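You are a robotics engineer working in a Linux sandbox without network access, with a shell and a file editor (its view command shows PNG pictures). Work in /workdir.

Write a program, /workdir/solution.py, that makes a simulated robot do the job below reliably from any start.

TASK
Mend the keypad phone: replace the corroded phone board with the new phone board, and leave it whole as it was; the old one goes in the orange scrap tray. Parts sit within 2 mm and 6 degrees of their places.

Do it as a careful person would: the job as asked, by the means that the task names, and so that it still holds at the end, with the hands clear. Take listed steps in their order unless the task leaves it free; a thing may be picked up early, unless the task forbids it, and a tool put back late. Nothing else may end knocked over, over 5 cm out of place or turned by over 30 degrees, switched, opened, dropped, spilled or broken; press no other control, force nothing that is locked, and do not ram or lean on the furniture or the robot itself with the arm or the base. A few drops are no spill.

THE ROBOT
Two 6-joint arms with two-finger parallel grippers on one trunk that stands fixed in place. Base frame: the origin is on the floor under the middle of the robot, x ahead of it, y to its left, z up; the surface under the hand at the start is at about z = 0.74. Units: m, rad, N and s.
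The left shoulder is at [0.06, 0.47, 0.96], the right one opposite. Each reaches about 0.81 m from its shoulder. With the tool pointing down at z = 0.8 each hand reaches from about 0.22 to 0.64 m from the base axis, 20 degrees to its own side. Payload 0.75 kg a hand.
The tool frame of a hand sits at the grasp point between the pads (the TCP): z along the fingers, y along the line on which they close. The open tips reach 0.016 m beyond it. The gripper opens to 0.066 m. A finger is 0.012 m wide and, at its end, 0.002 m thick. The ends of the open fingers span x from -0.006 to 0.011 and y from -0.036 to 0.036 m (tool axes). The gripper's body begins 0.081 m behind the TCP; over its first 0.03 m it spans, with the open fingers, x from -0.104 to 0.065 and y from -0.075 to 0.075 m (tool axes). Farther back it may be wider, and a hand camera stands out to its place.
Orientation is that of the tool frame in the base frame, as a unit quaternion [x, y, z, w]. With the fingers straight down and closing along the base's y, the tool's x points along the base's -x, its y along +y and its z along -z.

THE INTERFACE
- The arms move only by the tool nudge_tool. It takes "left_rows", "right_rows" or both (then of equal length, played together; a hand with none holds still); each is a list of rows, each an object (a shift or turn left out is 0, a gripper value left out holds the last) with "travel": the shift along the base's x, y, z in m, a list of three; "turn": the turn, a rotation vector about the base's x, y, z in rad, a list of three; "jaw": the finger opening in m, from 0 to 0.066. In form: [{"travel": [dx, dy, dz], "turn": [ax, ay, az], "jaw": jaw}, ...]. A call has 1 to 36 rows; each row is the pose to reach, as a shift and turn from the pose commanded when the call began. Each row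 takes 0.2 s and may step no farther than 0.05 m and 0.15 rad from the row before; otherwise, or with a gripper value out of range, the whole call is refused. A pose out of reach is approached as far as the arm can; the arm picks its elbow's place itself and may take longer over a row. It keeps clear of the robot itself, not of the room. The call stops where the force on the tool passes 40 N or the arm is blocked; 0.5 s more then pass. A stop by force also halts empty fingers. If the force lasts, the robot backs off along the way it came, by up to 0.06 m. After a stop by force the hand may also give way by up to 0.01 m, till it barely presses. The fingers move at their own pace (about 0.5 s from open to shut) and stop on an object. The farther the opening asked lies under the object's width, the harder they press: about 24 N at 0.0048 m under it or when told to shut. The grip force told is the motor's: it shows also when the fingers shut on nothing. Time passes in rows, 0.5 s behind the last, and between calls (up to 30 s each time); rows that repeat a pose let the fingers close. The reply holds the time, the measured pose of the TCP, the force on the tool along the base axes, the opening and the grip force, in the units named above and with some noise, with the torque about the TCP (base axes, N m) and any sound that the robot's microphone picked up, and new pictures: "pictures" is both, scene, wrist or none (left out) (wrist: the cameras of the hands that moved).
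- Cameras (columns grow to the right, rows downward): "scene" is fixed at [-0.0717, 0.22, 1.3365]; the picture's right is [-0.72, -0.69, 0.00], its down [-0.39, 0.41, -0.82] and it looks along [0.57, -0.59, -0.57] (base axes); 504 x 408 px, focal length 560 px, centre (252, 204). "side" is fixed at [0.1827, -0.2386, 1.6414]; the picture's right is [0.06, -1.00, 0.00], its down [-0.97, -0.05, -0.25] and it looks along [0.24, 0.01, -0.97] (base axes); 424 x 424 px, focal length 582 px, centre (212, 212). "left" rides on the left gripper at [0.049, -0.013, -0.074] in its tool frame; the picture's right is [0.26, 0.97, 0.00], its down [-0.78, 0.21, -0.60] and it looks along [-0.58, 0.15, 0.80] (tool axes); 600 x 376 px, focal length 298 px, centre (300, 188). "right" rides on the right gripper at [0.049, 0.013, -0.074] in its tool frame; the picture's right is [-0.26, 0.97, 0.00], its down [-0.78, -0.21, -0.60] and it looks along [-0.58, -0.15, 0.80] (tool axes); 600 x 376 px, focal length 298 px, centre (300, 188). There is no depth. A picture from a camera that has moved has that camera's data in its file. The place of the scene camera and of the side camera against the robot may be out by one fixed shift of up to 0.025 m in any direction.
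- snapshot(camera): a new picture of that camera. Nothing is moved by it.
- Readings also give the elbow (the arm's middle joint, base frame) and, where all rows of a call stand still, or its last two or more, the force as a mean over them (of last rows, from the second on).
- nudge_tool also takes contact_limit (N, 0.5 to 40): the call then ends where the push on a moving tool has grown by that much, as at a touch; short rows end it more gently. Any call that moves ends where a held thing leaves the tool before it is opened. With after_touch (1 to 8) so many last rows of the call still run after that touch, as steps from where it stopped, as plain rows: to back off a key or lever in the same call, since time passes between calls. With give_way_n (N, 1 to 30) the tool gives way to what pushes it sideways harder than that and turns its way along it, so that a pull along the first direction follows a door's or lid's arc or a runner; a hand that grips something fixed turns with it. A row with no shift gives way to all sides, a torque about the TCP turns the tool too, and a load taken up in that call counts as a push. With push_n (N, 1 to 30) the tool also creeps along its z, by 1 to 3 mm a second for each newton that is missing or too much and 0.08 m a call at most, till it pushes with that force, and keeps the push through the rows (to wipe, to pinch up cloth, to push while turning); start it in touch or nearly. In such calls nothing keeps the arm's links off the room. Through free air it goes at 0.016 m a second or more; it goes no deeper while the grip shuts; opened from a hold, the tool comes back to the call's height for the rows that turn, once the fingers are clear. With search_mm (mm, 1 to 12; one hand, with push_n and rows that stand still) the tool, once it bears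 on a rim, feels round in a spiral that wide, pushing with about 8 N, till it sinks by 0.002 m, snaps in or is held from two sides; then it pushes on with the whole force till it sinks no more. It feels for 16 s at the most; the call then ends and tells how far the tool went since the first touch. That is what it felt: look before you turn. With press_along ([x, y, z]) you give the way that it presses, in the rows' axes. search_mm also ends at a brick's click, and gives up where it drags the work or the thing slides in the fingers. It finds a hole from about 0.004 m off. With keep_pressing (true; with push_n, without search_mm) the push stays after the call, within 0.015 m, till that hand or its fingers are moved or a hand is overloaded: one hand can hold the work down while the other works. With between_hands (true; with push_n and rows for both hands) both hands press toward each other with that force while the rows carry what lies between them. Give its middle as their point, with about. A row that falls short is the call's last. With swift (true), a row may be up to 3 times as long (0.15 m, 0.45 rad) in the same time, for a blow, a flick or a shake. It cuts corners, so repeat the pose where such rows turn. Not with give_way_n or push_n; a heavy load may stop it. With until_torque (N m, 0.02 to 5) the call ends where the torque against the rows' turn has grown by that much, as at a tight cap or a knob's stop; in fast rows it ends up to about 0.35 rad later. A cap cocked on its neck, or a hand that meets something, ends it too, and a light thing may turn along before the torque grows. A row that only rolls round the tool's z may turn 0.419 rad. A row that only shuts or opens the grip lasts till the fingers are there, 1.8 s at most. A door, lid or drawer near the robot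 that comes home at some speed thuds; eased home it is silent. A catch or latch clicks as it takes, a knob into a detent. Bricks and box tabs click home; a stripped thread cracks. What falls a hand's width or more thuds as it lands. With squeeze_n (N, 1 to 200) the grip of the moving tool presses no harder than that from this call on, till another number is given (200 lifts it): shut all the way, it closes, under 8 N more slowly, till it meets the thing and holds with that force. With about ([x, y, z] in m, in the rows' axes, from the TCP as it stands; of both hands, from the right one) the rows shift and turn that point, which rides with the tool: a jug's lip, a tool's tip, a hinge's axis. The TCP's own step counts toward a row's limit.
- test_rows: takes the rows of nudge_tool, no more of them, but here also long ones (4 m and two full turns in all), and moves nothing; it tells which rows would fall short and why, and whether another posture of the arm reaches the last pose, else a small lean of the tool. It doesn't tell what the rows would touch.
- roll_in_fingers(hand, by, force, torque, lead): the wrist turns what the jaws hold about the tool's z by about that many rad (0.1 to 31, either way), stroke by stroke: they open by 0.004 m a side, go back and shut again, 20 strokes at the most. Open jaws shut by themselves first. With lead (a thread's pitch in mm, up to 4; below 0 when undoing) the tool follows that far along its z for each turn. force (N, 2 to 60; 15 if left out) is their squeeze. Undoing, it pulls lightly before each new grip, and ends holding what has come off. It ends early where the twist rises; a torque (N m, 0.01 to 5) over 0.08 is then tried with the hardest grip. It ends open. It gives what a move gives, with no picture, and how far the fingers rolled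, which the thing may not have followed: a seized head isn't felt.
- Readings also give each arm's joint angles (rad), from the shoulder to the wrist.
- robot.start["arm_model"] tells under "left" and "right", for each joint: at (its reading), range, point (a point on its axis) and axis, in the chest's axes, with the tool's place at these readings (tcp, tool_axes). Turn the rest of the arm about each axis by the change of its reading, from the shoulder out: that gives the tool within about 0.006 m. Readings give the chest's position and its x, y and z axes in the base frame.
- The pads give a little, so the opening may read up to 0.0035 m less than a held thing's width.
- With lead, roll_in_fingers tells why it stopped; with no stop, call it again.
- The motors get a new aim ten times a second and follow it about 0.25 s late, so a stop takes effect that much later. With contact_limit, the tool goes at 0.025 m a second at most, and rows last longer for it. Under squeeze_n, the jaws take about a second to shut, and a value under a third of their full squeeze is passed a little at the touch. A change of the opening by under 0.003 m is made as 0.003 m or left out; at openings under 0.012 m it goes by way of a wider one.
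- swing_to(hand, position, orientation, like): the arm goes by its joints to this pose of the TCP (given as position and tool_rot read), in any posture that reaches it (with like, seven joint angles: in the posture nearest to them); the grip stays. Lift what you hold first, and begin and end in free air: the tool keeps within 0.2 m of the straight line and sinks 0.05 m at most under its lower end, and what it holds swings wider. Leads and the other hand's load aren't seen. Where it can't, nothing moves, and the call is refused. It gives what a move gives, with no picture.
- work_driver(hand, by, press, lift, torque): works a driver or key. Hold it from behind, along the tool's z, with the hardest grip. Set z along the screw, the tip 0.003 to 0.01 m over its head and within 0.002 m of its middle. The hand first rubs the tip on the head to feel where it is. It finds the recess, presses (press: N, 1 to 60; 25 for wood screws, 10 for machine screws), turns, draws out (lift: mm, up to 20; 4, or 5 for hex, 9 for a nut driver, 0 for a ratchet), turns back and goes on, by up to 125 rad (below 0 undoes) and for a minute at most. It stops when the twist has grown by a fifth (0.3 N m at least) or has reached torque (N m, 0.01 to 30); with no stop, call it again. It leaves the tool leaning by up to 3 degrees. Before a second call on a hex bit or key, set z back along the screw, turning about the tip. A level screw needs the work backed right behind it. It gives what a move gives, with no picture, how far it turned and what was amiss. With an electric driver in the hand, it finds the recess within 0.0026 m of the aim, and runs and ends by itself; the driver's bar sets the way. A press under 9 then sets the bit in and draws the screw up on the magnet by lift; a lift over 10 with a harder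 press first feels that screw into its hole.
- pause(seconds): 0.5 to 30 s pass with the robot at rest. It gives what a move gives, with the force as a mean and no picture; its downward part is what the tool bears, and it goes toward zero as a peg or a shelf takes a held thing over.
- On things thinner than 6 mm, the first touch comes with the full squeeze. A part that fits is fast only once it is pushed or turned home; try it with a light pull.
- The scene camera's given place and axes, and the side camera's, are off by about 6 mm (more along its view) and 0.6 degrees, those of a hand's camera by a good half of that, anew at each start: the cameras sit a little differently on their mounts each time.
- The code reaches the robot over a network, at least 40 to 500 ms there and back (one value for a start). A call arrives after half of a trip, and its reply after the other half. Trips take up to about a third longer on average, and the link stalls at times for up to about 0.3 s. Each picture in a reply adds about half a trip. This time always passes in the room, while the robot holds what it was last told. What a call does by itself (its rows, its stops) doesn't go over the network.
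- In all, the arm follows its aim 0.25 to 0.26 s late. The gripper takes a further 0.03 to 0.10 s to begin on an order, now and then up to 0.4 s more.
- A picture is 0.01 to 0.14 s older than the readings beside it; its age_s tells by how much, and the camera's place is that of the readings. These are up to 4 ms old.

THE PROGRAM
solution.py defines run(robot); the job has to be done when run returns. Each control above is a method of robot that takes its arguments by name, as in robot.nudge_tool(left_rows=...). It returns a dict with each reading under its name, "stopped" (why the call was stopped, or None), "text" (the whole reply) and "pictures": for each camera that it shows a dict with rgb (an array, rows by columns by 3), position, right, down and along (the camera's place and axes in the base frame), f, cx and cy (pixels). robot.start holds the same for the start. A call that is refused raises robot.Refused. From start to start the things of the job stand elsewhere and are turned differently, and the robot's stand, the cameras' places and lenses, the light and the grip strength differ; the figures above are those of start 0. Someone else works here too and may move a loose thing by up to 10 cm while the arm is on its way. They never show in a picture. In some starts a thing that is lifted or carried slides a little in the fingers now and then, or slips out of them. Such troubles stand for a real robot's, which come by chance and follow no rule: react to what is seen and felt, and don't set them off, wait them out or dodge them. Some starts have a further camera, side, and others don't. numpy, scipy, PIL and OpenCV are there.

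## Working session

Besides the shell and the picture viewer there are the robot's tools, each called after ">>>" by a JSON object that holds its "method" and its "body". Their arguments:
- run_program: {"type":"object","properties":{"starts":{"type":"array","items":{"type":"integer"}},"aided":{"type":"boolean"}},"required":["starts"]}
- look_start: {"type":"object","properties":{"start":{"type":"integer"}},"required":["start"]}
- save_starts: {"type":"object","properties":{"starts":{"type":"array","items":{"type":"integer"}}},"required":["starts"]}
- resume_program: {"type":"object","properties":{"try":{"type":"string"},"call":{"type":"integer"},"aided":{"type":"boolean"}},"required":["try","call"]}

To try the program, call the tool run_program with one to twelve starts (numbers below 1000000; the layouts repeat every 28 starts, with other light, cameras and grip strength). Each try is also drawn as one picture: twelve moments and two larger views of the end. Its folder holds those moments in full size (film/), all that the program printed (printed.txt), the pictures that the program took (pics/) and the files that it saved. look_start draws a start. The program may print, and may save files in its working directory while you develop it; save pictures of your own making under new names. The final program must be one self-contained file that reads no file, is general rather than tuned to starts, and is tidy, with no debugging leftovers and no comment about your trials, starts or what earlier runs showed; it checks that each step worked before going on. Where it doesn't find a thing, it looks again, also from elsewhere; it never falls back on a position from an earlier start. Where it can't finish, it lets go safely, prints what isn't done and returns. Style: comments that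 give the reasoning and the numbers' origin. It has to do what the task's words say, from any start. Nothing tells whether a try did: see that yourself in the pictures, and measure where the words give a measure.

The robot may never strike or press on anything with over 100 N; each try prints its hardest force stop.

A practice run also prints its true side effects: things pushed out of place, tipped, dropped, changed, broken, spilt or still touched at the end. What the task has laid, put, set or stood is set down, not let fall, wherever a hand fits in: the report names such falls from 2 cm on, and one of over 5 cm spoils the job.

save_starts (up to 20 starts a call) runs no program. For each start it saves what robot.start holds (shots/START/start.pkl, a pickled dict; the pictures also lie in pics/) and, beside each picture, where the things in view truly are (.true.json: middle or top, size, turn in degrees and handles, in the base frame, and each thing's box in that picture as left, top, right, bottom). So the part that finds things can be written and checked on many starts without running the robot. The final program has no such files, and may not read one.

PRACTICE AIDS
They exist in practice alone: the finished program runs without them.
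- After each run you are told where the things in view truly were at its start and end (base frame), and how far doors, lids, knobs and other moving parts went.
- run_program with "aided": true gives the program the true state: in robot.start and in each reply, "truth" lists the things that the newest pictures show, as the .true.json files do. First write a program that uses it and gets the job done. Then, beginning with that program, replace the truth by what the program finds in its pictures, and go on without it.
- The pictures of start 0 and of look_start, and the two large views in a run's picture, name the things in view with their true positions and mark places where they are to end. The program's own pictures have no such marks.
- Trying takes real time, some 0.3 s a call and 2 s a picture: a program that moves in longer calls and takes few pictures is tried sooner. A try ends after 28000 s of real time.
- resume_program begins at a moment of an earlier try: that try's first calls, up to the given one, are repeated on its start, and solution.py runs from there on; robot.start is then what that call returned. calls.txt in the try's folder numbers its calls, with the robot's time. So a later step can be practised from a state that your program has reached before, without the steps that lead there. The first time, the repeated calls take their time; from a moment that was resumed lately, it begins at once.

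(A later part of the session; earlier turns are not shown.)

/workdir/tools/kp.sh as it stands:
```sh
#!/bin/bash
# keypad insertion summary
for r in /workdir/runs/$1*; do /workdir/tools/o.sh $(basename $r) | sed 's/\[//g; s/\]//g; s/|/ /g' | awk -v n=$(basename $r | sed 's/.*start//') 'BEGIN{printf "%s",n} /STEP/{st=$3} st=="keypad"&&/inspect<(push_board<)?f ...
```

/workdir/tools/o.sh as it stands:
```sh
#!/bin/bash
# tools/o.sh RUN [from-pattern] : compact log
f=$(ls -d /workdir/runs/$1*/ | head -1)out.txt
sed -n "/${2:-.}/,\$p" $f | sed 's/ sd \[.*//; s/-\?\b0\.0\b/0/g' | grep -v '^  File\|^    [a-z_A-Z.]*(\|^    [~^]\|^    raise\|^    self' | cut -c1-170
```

>>> {"method": "run_program", "body": {"starts": [146,147,148,149,150,151,152,153,154,155,156,157]}}

```text
start 146: the program ran to its end; ended at 794 s after 655 calls; force stops 0; side effects: none; picture: runs/067_start146/film.png
truly, at the start (base frame, m): new phone board middle [0.435, -0.133, 0.755], turned -94.0 degrees; small phone screen middle [0.467, -0.245, 0.782], turned -90.0 degrees; black keypad middle [0.418, -0.245, 0.783], turned -90.0 degrees; red front cover middle [0.445, -0.245, 0.78], turned -90.0 degrees; scrap top [0.445, -0.05, 0.744], turned -90.0 degrees; woofer middle [0.315, 0.105, 0.756], turned -90.0 degrees; grey parts rest middle [0.43, -0.35, 0.746], turned -90.0 degrees; green parts rest middle [0.43, -0.425, 0.746], turned -90.0 degrees; woofer middle [0.405, 0.105, 0.756], turned -90.0 degrees; orange scrap tray middle [0.445, -0.05, 0.751], turned -90.0 degrees; phone holder middle [0.445, -0.245, 0.762], turned -90.0 degrees; blue board rest middle [0.434, -0.133, 0.746], turned -94.0 degrees; tweeter middle [0.49, 0.105, 0.752], turned -90.0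 degrees; phone leaflet middle [0.624, -0.25, 0.887], turned -87.0 degrees; grey front panel middle [0.405, 0.197, 0.748], turned -90.0 degrees; brown speaker cabinet middle [0.405, 0.3, 0.771], turned -90.0 degrees
truly, at the end (base frame, m): new phone board middle [0.447, -0.245, 0.779], turned -90.0 degrees; small phone screen middle [0.468, -0.245, 0.782], turned -90.0 degrees; black keypad middle [0.418, -0.246, 0.783], turned -90.0 degrees; red front cover middle [0.445, -0.245, 0.78], turned -90.0 degrees; corroded phone board middle [0.447, -0.05, 0.747], turned -90.0 degrees; scrap top [0.445, -0.05, 0.744], turned -90.0 degrees; phone holder middle [0.445, -0.245, 0.762], turned -90.0 degrees; phone leaflet middle [0.624, -0.25, 0.887], turned -87.0 degrees; grey parts rest middle [0.43, -0.35, 0.746], turned -90.0 degrees; blue board rest middle [0.434, -0.133, 0.746], turned -94.0 degrees; green parts rest middle [0.43, -0.425, 0.746], turned -90.0 degrees; orange scrap tray middle [0.445, -0.05, 0.751], turned -90.0 degrees; woofer middle [0.315, 0.105, 0.756], turned -90.0 degrees; brown speaker cabinet middle [0.405, 0.3, 0.771], turned -90.0 degrees; grey front panel middle [0.405, 0.197, 0.748], turned -90.0 degrees; woofer middle [0.405, 0.105, 0.756], turned -90.0 degrees
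a move was stopped in row 5 (right hand): the held thing left the tool; the commanded pose
the earpiece has slipped out of the fingers
The phone is mended and the old board is in the tray.
calls 655 pics 115 777s

start 147: the program ran to its end; ended at 688 s after 551 calls; force stops 0; side effects: none; picture: runs/067_start147/film.png
truly, at the start (base frame, m): new phone board middle [0.473, -0.141, 0.755], turned -100.0 degrees; small phone screen middle [0.467, -0.245, 0.782], turned -90.0 degrees; black keypad middle [0.418, -0.245, 0.783], turned -90.0 degrees; red front cover middle [0.445, -0.245, 0.78], turned -90.0 degrees; scrap top [0.445, -0.05, 0.744], turned -90.0 degrees; woofer middle [0.315, 0.105, 0.756], turned -90.0 degrees; orange scrap tray middle [0.445, -0.05, 0.751], turned -90.0 degrees; woofer middle [0.405, 0.105, 0.756], turned -90.0 degrees; blue board rest middle [0.472, -0.14, 0.746], turned -100.0 degrees; tweeter middle [0.49, 0.105, 0.752], turned -90.0 degrees; grey front panel middle [0.405, 0.197, 0.748], turned -90.0 degrees; phone holder middle [0.445, -0.245, 0.762], turned -90.0 degrees; green parts rest middle [0.43, -0.425, 0.746], turned -90.0 degrees; grey parts rest middle [0.43, -0.35, 0.746], turned -90.0 degrees; phone leaflet middle [0.626, -0.303, 0.887], turned -89.0 degrees; brown speaker cabinet middle [0.405, 0.3, 0.771], turned -90.0 degrees
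truly, at the end (base frame, m): new phone board middle [0.447, -0.245, 0.779], turned -90.0 degrees; small phone screen middle [0.468, -0.245, 0.782], turned -90.0 degrees; black keypad middle [0.418, -0.245, 0.783], turned -90.0 degrees; red front cover middle [0.445, -0.245, 0.78], turned -90.0 degrees; corroded phone board middle [0.445, -0.049, 0.747], turned -90.0 degrees; scrap top [0.445, -0.049, 0.744], turned -90.0 degrees; phone holder middle [0.445, -0.245, 0.762], turned -90.0 degrees; grey parts rest middle [0.43, -0.35, 0.746], turned -90.0 degrees; blue board rest middle [0.472, -0.14, 0.746], turned -100.0 degrees; phone leaflet middle [0.626, -0.303, 0.887], turned -89.0 degrees; green parts rest middle [0.43, -0.425, 0.746], turned -90.0 degrees; orange scrap tray middle [0.445, -0.049, 0.751], turned -90.0 degrees; woofer middle [0.315, 0.105, 0.756], turned -90.0 degrees; brown speaker cabinet middle [0.405, 0.3, 0.771], turned -90.0 degrees; grey front panel middle [0.405, 0.197, 0.748], turned -90.0 degrees; woofer middle [0.405, 0.105, 0.756], turned -90.0 degrees
The phone is mended and the old board is in the tray.
calls 551 pics 96 688s

start 148: the program ran to its end; ended at 946 s after 652 calls; force stops 0; side effects: none; picture: runs/067_start148/film.png
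truly, at the start (base frame, m): new phone board middle [0.468, -0.137, 0.755], turned -93.0 degrees; small phone screen middle [0.467, -0.245, 0.782], turned -90.0 degrees; black keypad middle [0.418, -0.245, 0.783], turned -90.0 degrees; red front cover middle [0.445, -0.245, 0.78], turned -90.0 degrees; scrap top [0.445, -0.05, 0.744], turned -90.0 degrees; woofer middle [0.315, 0.105, 0.756], turned -90.0 degrees; woofer middle [0.405, 0.105, 0.756], turned -90.0 degrees; orange scrap tray middle [0.445, -0.05, 0.751], turned -90.0 degrees; blue board rest middle [0.467, -0.137, 0.746], turned -93.0 degrees; tweeter middle [0.49, 0.105, 0.752], turned -90.0 degrees; grey front panel middle [0.405, 0.197, 0.748], turned -90.0 degrees; phone holder middle [0.445, -0.245, 0.762], turned -90.0 degrees; grey parts rest middle [0.43, -0.35, 0.746], turned -90.0 degrees; green parts rest middle [0.43, -0.425, 0.746], turned -90.0 degrees; phone leaflet middle [0.626, -0.247, 0.887], turned -91.0 degrees; brown speaker cabinet middle [0.405, 0.3, 0.771], turned -90.0 degrees
truly, at the end (base frame, m): new phone board middle [0.447, -0.245, 0.779], turned -90.0 degrees; small phone screen middle [0.467, -0.245, 0.782], turned -90.0 degrees; black keypad middle [0.418, -0.245, 0.783], turned -90.0 degrees; red front cover middle [0.445, -0.245, 0.78], turned -90.0 degrees; corroded phone board middle [0.445, -0.052, 0.747], turned -90.0 degrees; scrap top [0.445, -0.052, 0.744], turned -90.0 degrees; phone holder middle [0.445, -0.245, 0.762], turned -90.0 degrees; phone leaflet middle [0.626, -0.247, 0.887], turned -91.0 degrees; grey parts rest middle [0.43, -0.35, 0.746], turned -90.0 degrees; blue board rest middle [0.467, -0.136, 0.746], turned -93.0 degrees;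 green parts rest middle [0.43, -0.425, 0.746], turned -90.0 degrees; orange scrap tray middle [0.445, -0.052, 0.751], turned -90.0 degrees; woofer middle [0.315, 0.105, 0.756], turned -90.0 degrees; brown speaker cabinet middle [0.405, 0.3, 0.771], turned -90.0 degrees; grey front panel middle [0.405, 0.197, 0.748], turned -90.0 degrees; woofer middle [0.405, 0.105, 0.756], turned -90.0 degrees
a move was stopped in row 6 (right hand): the held thing left the tool; the commanded pose
the new board has slipped out of the fingers
a move was stopped in row 6 (right hand): the held thing left the tool; the commanded pose
the new board has slipped out of the fingers
The phone is mended and the old board is in the tray.
calls 652 pics 127 743s

start 149: the program ran to its end; ended at 707 s after 582 calls; force stops 0; side effects: none; picture: runs/067_start149/film.png
truly, at the start (base frame, m): new phone board middle [0.436, -0.146, 0.755], turned -90.0 degrees; small phone screen middle [0.467, -0.245, 0.782], turned -90.0 degrees; black keypad middle [0.418, -0.245, 0.783], turned -90.0 degrees; red front cover middle [0.445, -0.245, 0.78], turned -90.0 degrees; scrap top [0.445, -0.05, 0.744], turned -90.0 degrees; woofer middle [0.315, 0.105, 0.756], turned -90.0 degrees; woofer middle [0.405, 0.105, 0.756], turned -90.0 degrees; orange scrap tray middle [0.445, -0.05, 0.751], turned -90.0 degrees; blue board rest middle [0.435, -0.146, 0.746], turned -90.0 degrees; grey parts rest middle [0.43, -0.35, 0.746], turned -90.0 degrees; green parts rest middle [0.43, -0.425, 0.746], turned -90.0 degrees; tweeter middle [0.49, 0.105, 0.752], turned -90.0 degrees; grey front panel middle [0.405, 0.197, 0.748], turned -90.0 degrees; phone holder middle [0.445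, -0.245, 0.762], turned -90.0 degrees; phone leaflet middle [0.633, -0.274, 0.887], turned -91.0 degrees; brown speaker cabinet middle [0.405, 0.3, 0.771], turned -90.0 degrees
truly, at the end (base frame, m): new phone board middle [0.447, -0.245, 0.779], turned -90.0 degrees; small phone screen middle [0.467, -0.245, 0.782], turned -90.0 degrees; black keypad middle [0.418, -0.245, 0.783], turned -90.0 degrees; red front cover middle [0.445, -0.245, 0.78], turned -90.0 degrees; corroded phone board middle [0.446, -0.05, 0.747], turned -90.0 degrees; scrap top [0.445, -0.05, 0.744], turned -90.0 degrees; phone holder middle [0.445, -0.245, 0.762], turned -90.0 degrees; blue board rest middle [0.435, -0.146, 0.746], turned -90.0 degrees; grey parts rest middle [0.43, -0.35, 0.746], turned -90.0 degrees; phone leaflet middle [0.633, -0.274, 0.887], turned -91.0 degrees; green parts rest middle [0.43, -0.425, 0.746], turned -90.0 degrees; orange scrap tray middle [0.445, -0.05, 0.751], turned -90.0 degrees; woofer middle [0.315, 0.105, 0.756], turned -90.0 degrees; brown speaker cabinet middle [0.405, 0.3, 0.771], turned -90.0 degrees; grey front panel middle [0.405, 0.197, 0.748], turned -90.0 degrees; woofer middle [0.405, 0.105, 0.756], turned -90.0 degrees
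The phone is mended and the old board is in the tray.
calls 582 pics 97 660s

start 150: the program ran to its end; ended at 920 s after 658 calls; force stops 0; side effects: none; picture: runs/067_start150/film.png
truly, at the start (base frame, m): new phone board middle [0.385, -0.134, 0.755], turned -84.0 degrees; small phone screen middle [0.467, -0.245, 0.782], turned -90.0 degrees; black keypad middle [0.418, -0.245, 0.783], turned -90.0 degrees; red front cover middle [0.445, -0.245, 0.78], turned -90.0 degrees; scrap top [0.445, -0.05, 0.744], turned -90.0 degrees; orange scrap tray middle [0.445, -0.05, 0.751], turned -90.0 degrees; woofer middle [0.315, 0.105, 0.756], turned -90.0 degrees; woofer middle [0.405, 0.105, 0.756], turned -90.0 degrees; blue board rest middle [0.384, -0.134, 0.746], turned -84.0 degrees; tweeter middle [0.49, 0.105, 0.752], turned -90.0 degrees; grey front panel middle [0.405, 0.197, 0.748], turned -90.0 degrees; phone holder middle [0.445, -0.245, 0.762], turned -90.0 degrees; phone leaflet middle [0.613, -0.194, 0.887], turned -89.0 degrees; grey parts rest middle [0.43, -0.35, 0.746], turned -90.0 degrees; green parts rest middle [0.43, -0.425, 0.746], turned -90.0 degrees; brown speaker cabinet middle [0.405, 0.3, 0.771], turned -90.0 degrees
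truly, at the end (base frame, m): new phone board middle [0.447, -0.245, 0.779], turned -90.0 degrees; small phone screen middle [0.468, -0.245, 0.782], turned -90.0 degrees; black keypad middle [0.418, -0.245, 0.783], turned -90.0 degrees; red front cover middle [0.445, -0.245, 0.78], turned -90.0 degrees; corroded phone board middle [0.448, -0.048, 0.747], turned -90.0 degrees; scrap top [0.446, -0.049, 0.744], turned -90.0 degrees; phone holder middle [0.445, -0.245, 0.762], turned -90.0 degrees; phone leaflet middle [0.613, -0.194, 0.887], turned -89.0 degrees; grey parts rest middle [0.43, -0.35, 0.746], turned -90.0 degrees; blue board rest middle [0.384, -0.134, 0.746], turned -84.0 degrees; green parts rest middle [0.43, -0.425, 0.746], turned -90.0 degrees; orange scrap tray middle [0.446, -0.049, 0.751], turned -90.0 degrees; woofer middle [0.315, 0.105, 0.756], turned -90.0 degrees; brown speaker cabinet middle [0.405, 0.3, 0.771], turned -90.0 degrees; grey front panel middle [0.405, 0.197, 0.748], turned -90.0 degrees; woofer middle [0.405, 0.105, 0.756], turned -90.0 degrees
The phone is mended and the old board is in the tray.
calls 658 pics 112 831s

start 151: the program ran to its end; ended at 920 s after 614 calls; force stops 0; side effects: none; picture: runs/067_start151/film.png
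truly, at the start (base frame, m): new phone board middle [0.488, -0.155, 0.755], turned -95.0 degrees; small phone screen middle [0.467, -0.245, 0.782], turned -90.0 degrees; black keypad middle [0.418, -0.245, 0.783], turned -90.0 degrees; red front cover middle [0.445, -0.245, 0.78], turned -90.0 degrees; scrap top [0.445, -0.05, 0.744], turned -90.0 degrees; woofer middle [0.315, 0.105, 0.756], turned -90.0 degrees; green parts rest middle [0.43, -0.425, 0.746], turned -90.0 degrees; orange scrap tray middle [0.445, -0.05, 0.751], turned -90.0 degrees; woofer middle [0.405, 0.105, 0.756], turned -90.0 degrees; grey parts rest middle [0.43, -0.35, 0.746], turned -90.0 degrees; blue board rest middle [0.487, -0.154, 0.746], turned -95.0 degrees; tweeter middle [0.49, 0.105, 0.752], turned -90.0 degrees; phone holder middle [0.445, -0.245, 0.762], turned -90.0 degrees; grey front panel middle [0.405, 0.197, 0.748], turned -90.0 degrees; phone leaflet middle [0.63, -0.206, 0.887], turned -90.0 degrees; brown speaker cabinet middle [0.405, 0.3, 0.771], turned -90.0 degrees
truly, at the end (base frame, m): new phone board middle [0.447, -0.245, 0.779], turned -90.0 degrees; small phone screen middle [0.468, -0.244, 0.782], turned -90.0 degrees; black keypad middle [0.418, -0.245, 0.783], turned -90.0 degrees; red front cover middle [0.445, -0.245, 0.78], turned -90.0 degrees; corroded phone board middle [0.443, -0.05, 0.747], turned -90.0 degrees; scrap top [0.445, -0.05, 0.744], turned -90.0 degrees; phone holder middle [0.445, -0.245, 0.762], turned -90.0 degrees; blue board rest middle [0.487, -0.154, 0.746], turned -95.0 degrees; grey parts rest middle [0.43, -0.35, 0.746], turned -90.0 degrees; phone leaflet middle [0.63, -0.206, 0.887], turned -90.0 degrees; green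 parts rest middle [0.43, -0.425, 0.746], turned -90.0 degrees; orange scrap tray middle [0.445, -0.05, 0.751], turned -90.0 degrees; woofer middle [0.315, 0.105, 0.756], turned -90.0 degrees; brown speaker cabinet middle [0.405, 0.3, 0.771], turned -90.0 degrees; grey front panel middle [0.405, 0.197, 0.748], turned -90.0 degrees; woofer middle [0.405, 0.105, 0.756], turned -90.0 degrees
The phone is mended and the old board is in the tray.
calls 614 pics 103 775s

start 152: the program ran to its end; ended at 701 s after 534 calls; force stops 0; side effects: none; picture: runs/067_start152/film.png
truly, at the start (base frame, m): new phone board middle [0.425, -0.138, 0.755], turned -78.0 degrees; small phone screen middle [0.467, -0.245, 0.782], turned -90.0 degrees; black keypad middle [0.418, -0.245, 0.783], turned -90.0 degrees; red front cover middle [0.445, -0.245, 0.78], turned -90.0 degrees; scrap top [0.445, -0.05, 0.744], turned -90.0 degrees; woofer middle [0.315, 0.105, 0.756], turned -90.0 degrees; green parts rest middle [0.43, -0.425, 0.746], turned -90.0 degrees; grey parts rest middle [0.43, -0.35, 0.746], turned -90.0 degrees; orange scrap tray middle [0.445, -0.05, 0.751], turned -90.0 degrees; woofer middle [0.405, 0.105, 0.756], turned -90.0 degrees; blue board rest middle [0.424, -0.138, 0.746], turned -78.0 degrees; phone leaflet middle [0.624, -0.256, 0.887], turned -89.0 degrees; phone holder middle [0.445, -0.245, 0.762], turned -90.0 degrees; tweeter middle [0.49, 0.105, 0.752], turned -90.0 degrees; grey front panel middle [0.405, 0.197, 0.748], turned -90.0 degrees; brown speaker cabinet middle [0.405, 0.3, 0.771], turned -90.0 degrees
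truly, at the end (base frame, m): new phone board middle [0.446, -0.244, 0.779], turned -89.0 degrees; small phone screen middle [0.467, -0.244, 0.782], turned -89.0 degrees; black keypad middle [0.418, -0.245, 0.783], turned -90.0 degrees; red front cover middle [0.445, -0.245, 0.78], turned -90.0 degrees; corroded phone board middle [0.446, -0.052, 0.747], turned -90.0 degrees; scrap top [0.445, -0.051, 0.744], turned -90.0 degrees; phone holder middle [0.445, -0.245, 0.762], turned -90.0 degrees; phone leaflet middle [0.624, -0.256, 0.887], turned -89.0 degrees; grey parts rest middle [0.43, -0.35, 0.746], turned -90.0 degrees; blue board rest middle [0.424, -0.138, 0.746], turned -78.0 degrees; green parts rest middle [0.43, -0.425, 0.746], turned -90.0 degrees; orange scrap tray middle [0.445, -0.051, 0.751], turned -90.0 degrees; woofer middle [0.315, 0.105, 0.756], turned -90.0 degrees; brown speaker cabinet middle [0.405, 0.3, 0.771], turned -90.0 degrees; grey front panel middle [0.405, 0.197, 0.748], turned -90.0 degrees; woofer middle [0.405, 0.105, 0.756], turned -90.0 degrees
The phone is mended and the old board is in the tray.
calls 534 pics 98 701s

start 153: the program ran to its end; ended at 833 s after 649 calls; force stops 0; side effects: none; picture: runs/067_start153/film.png
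truly, at the start (base frame, m): new phone board middle [0.395, -0.15, 0.755], turned -87.0 degrees; small phone screen middle [0.467, -0.245, 0.782], turned -90.0 degrees; black keypad middle [0.418, -0.245, 0.783], turned -90.0 degrees; red front cover middle [0.445, -0.245, 0.78], turned -90.0 degrees; scrap top [0.445, -0.05, 0.744], turned -90.0 degrees; woofer middle [0.315, 0.105, 0.756], turned -90.0 degrees; orange scrap tray middle [0.445, -0.05, 0.751], turned -90.0 degrees; woofer middle [0.405, 0.105, 0.756], turned -90.0 degrees; blue board rest middle [0.394, -0.15, 0.746], turned -87.0 degrees; tweeter middle [0.49, 0.105, 0.752], turned -90.0 degrees; grey parts rest middle [0.43, -0.35, 0.746], turned -90.0 degrees; grey front panel middle [0.405, 0.197, 0.748], turned -90.0 degrees; green parts rest middle [0.43, -0.425, 0.746], turned -90.0 degrees; phone holder middle [0.445, -0.245, 0.762], turned -90.0 degrees; brown speaker cabinet middle [0.405, 0.3, 0.771], turned -90.0 degrees; phone leaflet middle [0.626, -0.292, 0.887], turned -90.0 degrees
truly, at the end (base frame, m): new phone board middle [0.447, -0.245, 0.779], turned -90.0 degrees; small phone screen middle [0.468, -0.245, 0.782], turned -90.0 degrees; black keypad middle [0.418, -0.245, 0.783], turned -90.0 degrees; red front cover middle [0.445, -0.245, 0.78], turned -90.0 degrees; corroded phone board middle [0.449, -0.049, 0.747], turned -89.0 degrees; scrap top [0.445, -0.05, 0.744], turned -90.0 degrees; phone holder middle [0.445, -0.245, 0.762], turned -90.0 degrees; grey parts rest middle [0.43, -0.35, 0.746], turned -90.0 degrees; phone leaflet middle [0.626, -0.292, 0.887], turned -90.0 degrees; blue board rest middle [0.394, -0.15, 0.746], turned -87.0 degrees; green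 parts rest middle [0.43, -0.425, 0.746], turned -90.0 degrees; orange scrap tray middle [0.445, -0.05, 0.751], turned -90.0 degrees; woofer middle [0.315, 0.105, 0.756], turned -90.0 degrees; brown speaker cabinet middle [0.405, 0.3, 0.771], turned -90.0 degrees; grey front panel middle [0.405, 0.197, 0.748], turned -90.0 degrees; woofer middle [0.405, 0.105, 0.756], turned -90.0 degrees
the keypad has shifted in the fingers
The phone is mended and the old board is in the tray.
calls 649 pics 121 707s

start 154: the program ran to its end; ended at 663 s after 519 calls; force stops 0; side effects: none; picture: runs/067_start154/film.png
truly, at the start (base frame, m): new phone board middle [0.415, -0.147, 0.755], turned -82.0 degrees; small phone screen middle [0.467, -0.245, 0.782], turned -90.0 degrees; black keypad middle [0.418, -0.245, 0.783], turned -90.0 degrees; red front cover middle [0.445, -0.245, 0.78], turned -90.0 degrees; scrap top [0.445, -0.05, 0.744], turned -90.0 degrees; woofer middle [0.315, 0.105, 0.756], turned -90.0 degrees; woofer middle [0.405, 0.105, 0.756], turned -90.0 degrees; orange scrap tray middle [0.445, -0.05, 0.751], turned -90.0 degrees; blue board rest middle [0.414, -0.147, 0.746], turned -82.0 degrees; green parts rest middle [0.43, -0.425, 0.746], turned -90.0 degrees; grey parts rest middle [0.43, -0.35, 0.746], turned -90.0 degrees; tweeter middle [0.49, 0.105, 0.752], turned -90.0 degrees; grey front panel middle [0.405, 0.197, 0.748], turned -90.0 degrees; phone holder middle [0.445, -0.245, 0.762], turned -90.0 degrees; phone leaflet middle [0.621, -0.257, 0.887], turned -93.0 degrees; brown speaker cabinet middle [0.405, 0.3, 0.771], turned -90.0 degrees
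truly, at the end (base frame, m): new phone board middle [0.447, -0.245, 0.779], turned -90.0 degrees; small phone screen middle [0.468, -0.245, 0.782], turned -90.0 degrees; black keypad middle [0.418, -0.245, 0.783], turned -90.0 degrees; red front cover middle [0.445, -0.245, 0.78], turned -90.0 degrees; corroded phone board middle [0.447, -0.05, 0.747], turned -90.0 degrees; scrap top [0.445, -0.05, 0.744], turned -90.0 degrees; phone holder middle [0.445, -0.245, 0.762], turned -90.0 degrees; phone leaflet middle [0.621, -0.257, 0.887], turned -93.0 degrees; blue board rest middle [0.414, -0.147, 0.746], turned -82.0 degrees; grey parts rest middle [0.43, -0.35, 0.746], turned -90.0 degrees; green parts rest middle [0.43, -0.425, 0.746], turned -90.0 degrees; orange scrap tray middle [0.445, -0.05, 0.751], turned -90.0 degrees; woofer middle [0.315, 0.105, 0.756], turned -90.0 degrees; brown speaker cabinet middle [0.405, 0.3, 0.771], turned -90.0 degrees; grey front panel middle [0.405, 0.197, 0.748], turned -90.0 degrees; woofer middle [0.405, 0.105, 0.756], turned -90.0 degrees
The phone is mended and the old board is in the tray.
calls 519 pics 97 604s

start 155: the program ran to its end; ended at 832 s after 553 calls; force stops 0; side effects: none; picture: runs/067_start155/film.png
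truly, at the start (base frame, m): new phone board middle [0.433, -0.142, 0.755], turned -103.0 degrees; small phone screen middle [0.467, -0.245, 0.782], turned -90.0 degrees; black keypad middle [0.418, -0.245, 0.783], turned -90.0 degrees; red front cover middle [0.445, -0.245, 0.78], turned -90.0 degrees; scrap top [0.445, -0.05, 0.744], turned -90.0 degrees; woofer middle [0.315, 0.105, 0.756], turned -90.0 degrees; orange scrap tray middle [0.445, -0.05, 0.751], turned -90.0 degrees; woofer middle [0.405, 0.105, 0.756], turned -90.0 degrees; blue board rest middle [0.432, -0.141, 0.746], turned -103.0 degrees; grey parts rest middle [0.43, -0.35, 0.746], turned -90.0 degrees; tweeter middle [0.49, 0.105, 0.752], turned -90.0 degrees; phone holder middle [0.445, -0.245, 0.762], turned -90.0 degrees; green parts rest middle [0.43, -0.425, 0.746], turned -90.0 degrees; grey front panel middle [0.405, 0.197, 0.748], turned -90.0 degrees; phone leaflet middle [0.627, -0.291, 0.887], turned -91.0 degrees; brown speaker cabinet middle [0.405, 0.3, 0.771], turned -90.0 degrees
truly, at the end (base frame, m): new phone board middle [0.446, -0.245, 0.779], turned -90.0 degrees; small phone screen middle [0.467, -0.244, 0.782], turned -90.0 degrees; black keypad middle [0.418, -0.246, 0.783], turned -90.0 degrees; red front cover middle [0.445, -0.245, 0.78], turned -90.0 degrees; corroded phone board middle [0.447, -0.048, 0.747], turned -90.0 degrees; scrap top [0.445, -0.049, 0.744], turned -90.0 degrees; phone holder middle [0.445, -0.245, 0.762], turned -90.0 degrees; blue board rest middle [0.432, -0.141, 0.746], turned -103.0 degrees; grey parts rest middle [0.43, -0.35, 0.746], turned -90.0 degrees; phone leaflet middle [0.627, -0.291, 0.887], turned -91.0 degrees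; green parts rest middle [0.43, -0.425, 0.746], turned -90.0 degrees; orange scrap tray middle [0.445, -0.049, 0.751], turned -90.0 degrees; woofer middle [0.315, 0.105, 0.756], turned -90.0 degrees; brown speaker cabinet middle [0.405, 0.3, 0.771], turned -90.0 degrees; grey front panel middle [0.405, 0.197, 0.748], turned -90.0 degrees; woofer middle [0.405, 0.105, 0.756], turned -90.0 degrees
The phone is mended and the old board is in the tray.
calls 553 pics 99 726s

start 156: the program ran to its end; ended at 903 s after 615 calls; force stops 0; side effects: none; picture: runs/067_start156/film.png
truly, at the start (base frame, m): new phone board middle [0.429, -0.146, 0.755], turned -90.0 degrees; small phone screen middle [0.517, -0.245, 0.782], turned -90.0 degrees; black keypad middle [0.468, -0.245, 0.783], turned -90.0 degrees; red front cover middle [0.495, -0.245, 0.78], turned -90.0 degrees; scrap top [0.495, -0.05, 0.744], turned -90.0 degrees; woofer middle [0.365, 0.105, 0.756], turned -90.0 degrees; woofer middle [0.455, 0.105, 0.756], turned -90.0 degrees; orange scrap tray middle [0.495, -0.05, 0.751], turned -90.0 degrees; blue board rest middle [0.428, -0.146, 0.746], turned -90.0 degrees; tweeter middle [0.54, 0.105, 0.752], turned -90.0 degrees; grey front panel middle [0.455, 0.197, 0.748], turned -90.0 degrees; grey parts rest middle [0.48, -0.35, 0.746], turned -90.0 degrees; phone holder middle [0.495, -0.245, 0.762], turned -90.0 degrees; green parts rest middle [0.48, -0.425, 0.746], turned -90.0 degrees; brown speaker cabinet middle [0.455, 0.3, 0.771], turned -90.0 degrees; phone leaflet middle [0.673, -0.218, 0.887], turned -88.0 degrees
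truly, at the end (base frame, m): new phone board middle [0.497, -0.245, 0.779], turned -90.0 degrees; small phone screen middle [0.518, -0.244, 0.782], turned -90.0 degrees; black keypad middle [0.468, -0.245, 0.783], turned -90.0 degrees; red front cover middle [0.495, -0.245, 0.78], turned -90.0 degrees; corroded phone board middle [0.494, -0.052, 0.747], turned -89.0 degrees; scrap top [0.495, -0.051, 0.744], turned -90.0 degrees; phone holder middle [0.495, -0.245, 0.762], turned -90.0 degrees; phone leaflet middle [0.673, -0.218, 0.887], turned -88.0 degrees; grey parts rest middle [0.48, -0.35, 0.746], turned -90.0 degrees; blue board rest middle [0.428, -0.146, 0.746], turned -90.0 degrees; green parts rest middle [0.48, -0.425, 0.746], turned -90.0 degrees; orange scrap tray middle [0.495, -0.051, 0.751], turned -90.0 degrees; woofer middle [0.365, 0.105, 0.756], turned -90.0 degrees; brown speaker cabinet middle [0.455, 0.3, 0.771], turned -90.0 degrees; grey front panel middle [0.455, 0.197, 0.748], turned -90.0 degrees; woofer middle [0.455, 0.105, 0.756], turned -90.0 degrees
The phone is mended and the old board is in the tray.
calls 615 pics 101 763s

start 157: the program ran to its end; ended at 848 s after 607 calls; force stops 0; side effects: none; picture: runs/067_start157/film.png
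truly, at the start (base frame, m): new phone board middle [0.41, -0.145, 0.755], turned -90.0 degrees; small phone screen middle [0.467, -0.245, 0.782], turned -90.0 degrees; black keypad middle [0.418, -0.245, 0.783], turned -90.0 degrees; red front cover middle [0.445, -0.245, 0.78], turned -90.0 degrees; scrap top [0.445, -0.05, 0.744], turned -90.0 degrees; woofer middle [0.315, 0.105, 0.756], turned -90.0 degrees; woofer middle [0.405, 0.105, 0.756], turned -90.0 degrees; orange scrap tray middle [0.445, -0.05, 0.751], turned -90.0 degrees; tweeter middle [0.49, 0.105, 0.752], turned -90.0 degrees; green parts rest middle [0.43, -0.425, 0.746], turned -90.0 degrees; blue board rest middle [0.409, -0.145, 0.746], turned -90.0 degrees; grey front panel middle [0.405, 0.197, 0.748], turned -90.0 degrees; grey parts rest middle [0.43, -0.35, 0.746], turned -90.0 degrees; phone holder middle [0.445, -0.245, 0.762], turned -90.0 degrees; phone leaflet middle [0.624, -0.16, 0.887], turned -93.0 degrees; brown speaker cabinet middle [0.405, 0.3, 0.771], turned -90.0 degrees
truly, at the end (base frame, m): new phone board middle [0.447, -0.245, 0.779], turned -90.0 degrees; small phone screen middle [0.467, -0.245, 0.782], turned -90.0 degrees; black keypad middle [0.417, -0.245, 0.783], turned -90.0 degrees; red front cover middle [0.445, -0.245, 0.78], turned -90.0 degrees; corroded phone board middle [0.445, -0.05, 0.747], turned -90.0 degrees; scrap top [0.445, -0.05, 0.744], turned -90.0 degrees; phone holder middle [0.445, -0.245, 0.762], turned -90.0 degrees; grey parts rest middle [0.43, -0.35, 0.746], turned -90.0 degrees; blue board rest middle [0.409, -0.145, 0.746], turned -90.0 degrees; phone leaflet middle [0.624, -0.16, 0.887], turned -93.0 degrees; green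 parts rest middle [0.43, -0.425, 0.746], turned -90.0 degrees; orange scrap tray middle [0.445, -0.05, 0.751], turned -90.0 degrees; woofer middle [0.315, 0.105, 0.756], turned -90.0 degrees; brown speaker cabinet middle [0.405, 0.3, 0.771], turned -90.0 degrees; grey front panel middle [0.405, 0.197, 0.748], turned -90.0 degrees; woofer middle [0.405, 0.105, 0.756], turned -90.0 degrees
The phone is mended and the old board is in the tray.
calls 607 pics 105 675s
```

```bash
cd /workdir && tools/kp.sh 067 2>&1 | head -150
```

```text
146 b-0.1/-0.1 s1.6 s0.6 b-0.3/0 T(-0.7 -0.6) ; T T T T <a move was stopped in row 5 (right hand)> <the earpiece has slipped out of the fing>
147 b0.7/0.3 s0.4 s0 b1.1/0.4 T(-0.6 -0.5) ; T T T T
148 b0.1/-0.1 s1.3 s0.1 b0.6/0 T(-0.7 -0.4) ; T T T T <a move was stopped in row 6 (right hand)> <the new board has slipped out of the fin> <a move was stopped in row 6 (right hand)> <the new board has slipped out of the
149 b-0.6/0 s1.1 s1.9 b-0.3/0 T(-1.0 -0.6) ; T T T T
150 b0.1/0 s1.6 s1.3 b1.3/0.1 T(-0.3 -0.2) ; T T T T
151 b0.1/-0.1 s1.4 s0.3 b0.9/0 T(-0.8 -0.7) ; T T T T
152 b0.6/1.1 s0.3 s2.1 b0.6/0.9 T(-0.2 -0.4) ; T T F T T
153 b0.1/-0.1 s1.5 s2.2 b1.3/0 b1.5/0 s1.2 s1.8 b1.7/0 T(-0.7 -0.3) ; T T T T <the keypad has shifted in the fingers>
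154 b-0.2/-0.3 s1.4 s1.1 b1.1/0 T(-0.8 -0.5) ; T T T T
155 b0.6/0 s1.2 s1.9 b0.8/0 T(-0.5 -0.7) ; T T T T
156 b-0.3/-0.2 s1.7 s0.7 b0.8/0.1 T(-0.4 -0.5) ; T T T T
157 b0.1/0 s1.5 s0.8 b0.9/0 T(-1.0 -0.5) ; T T T T
```

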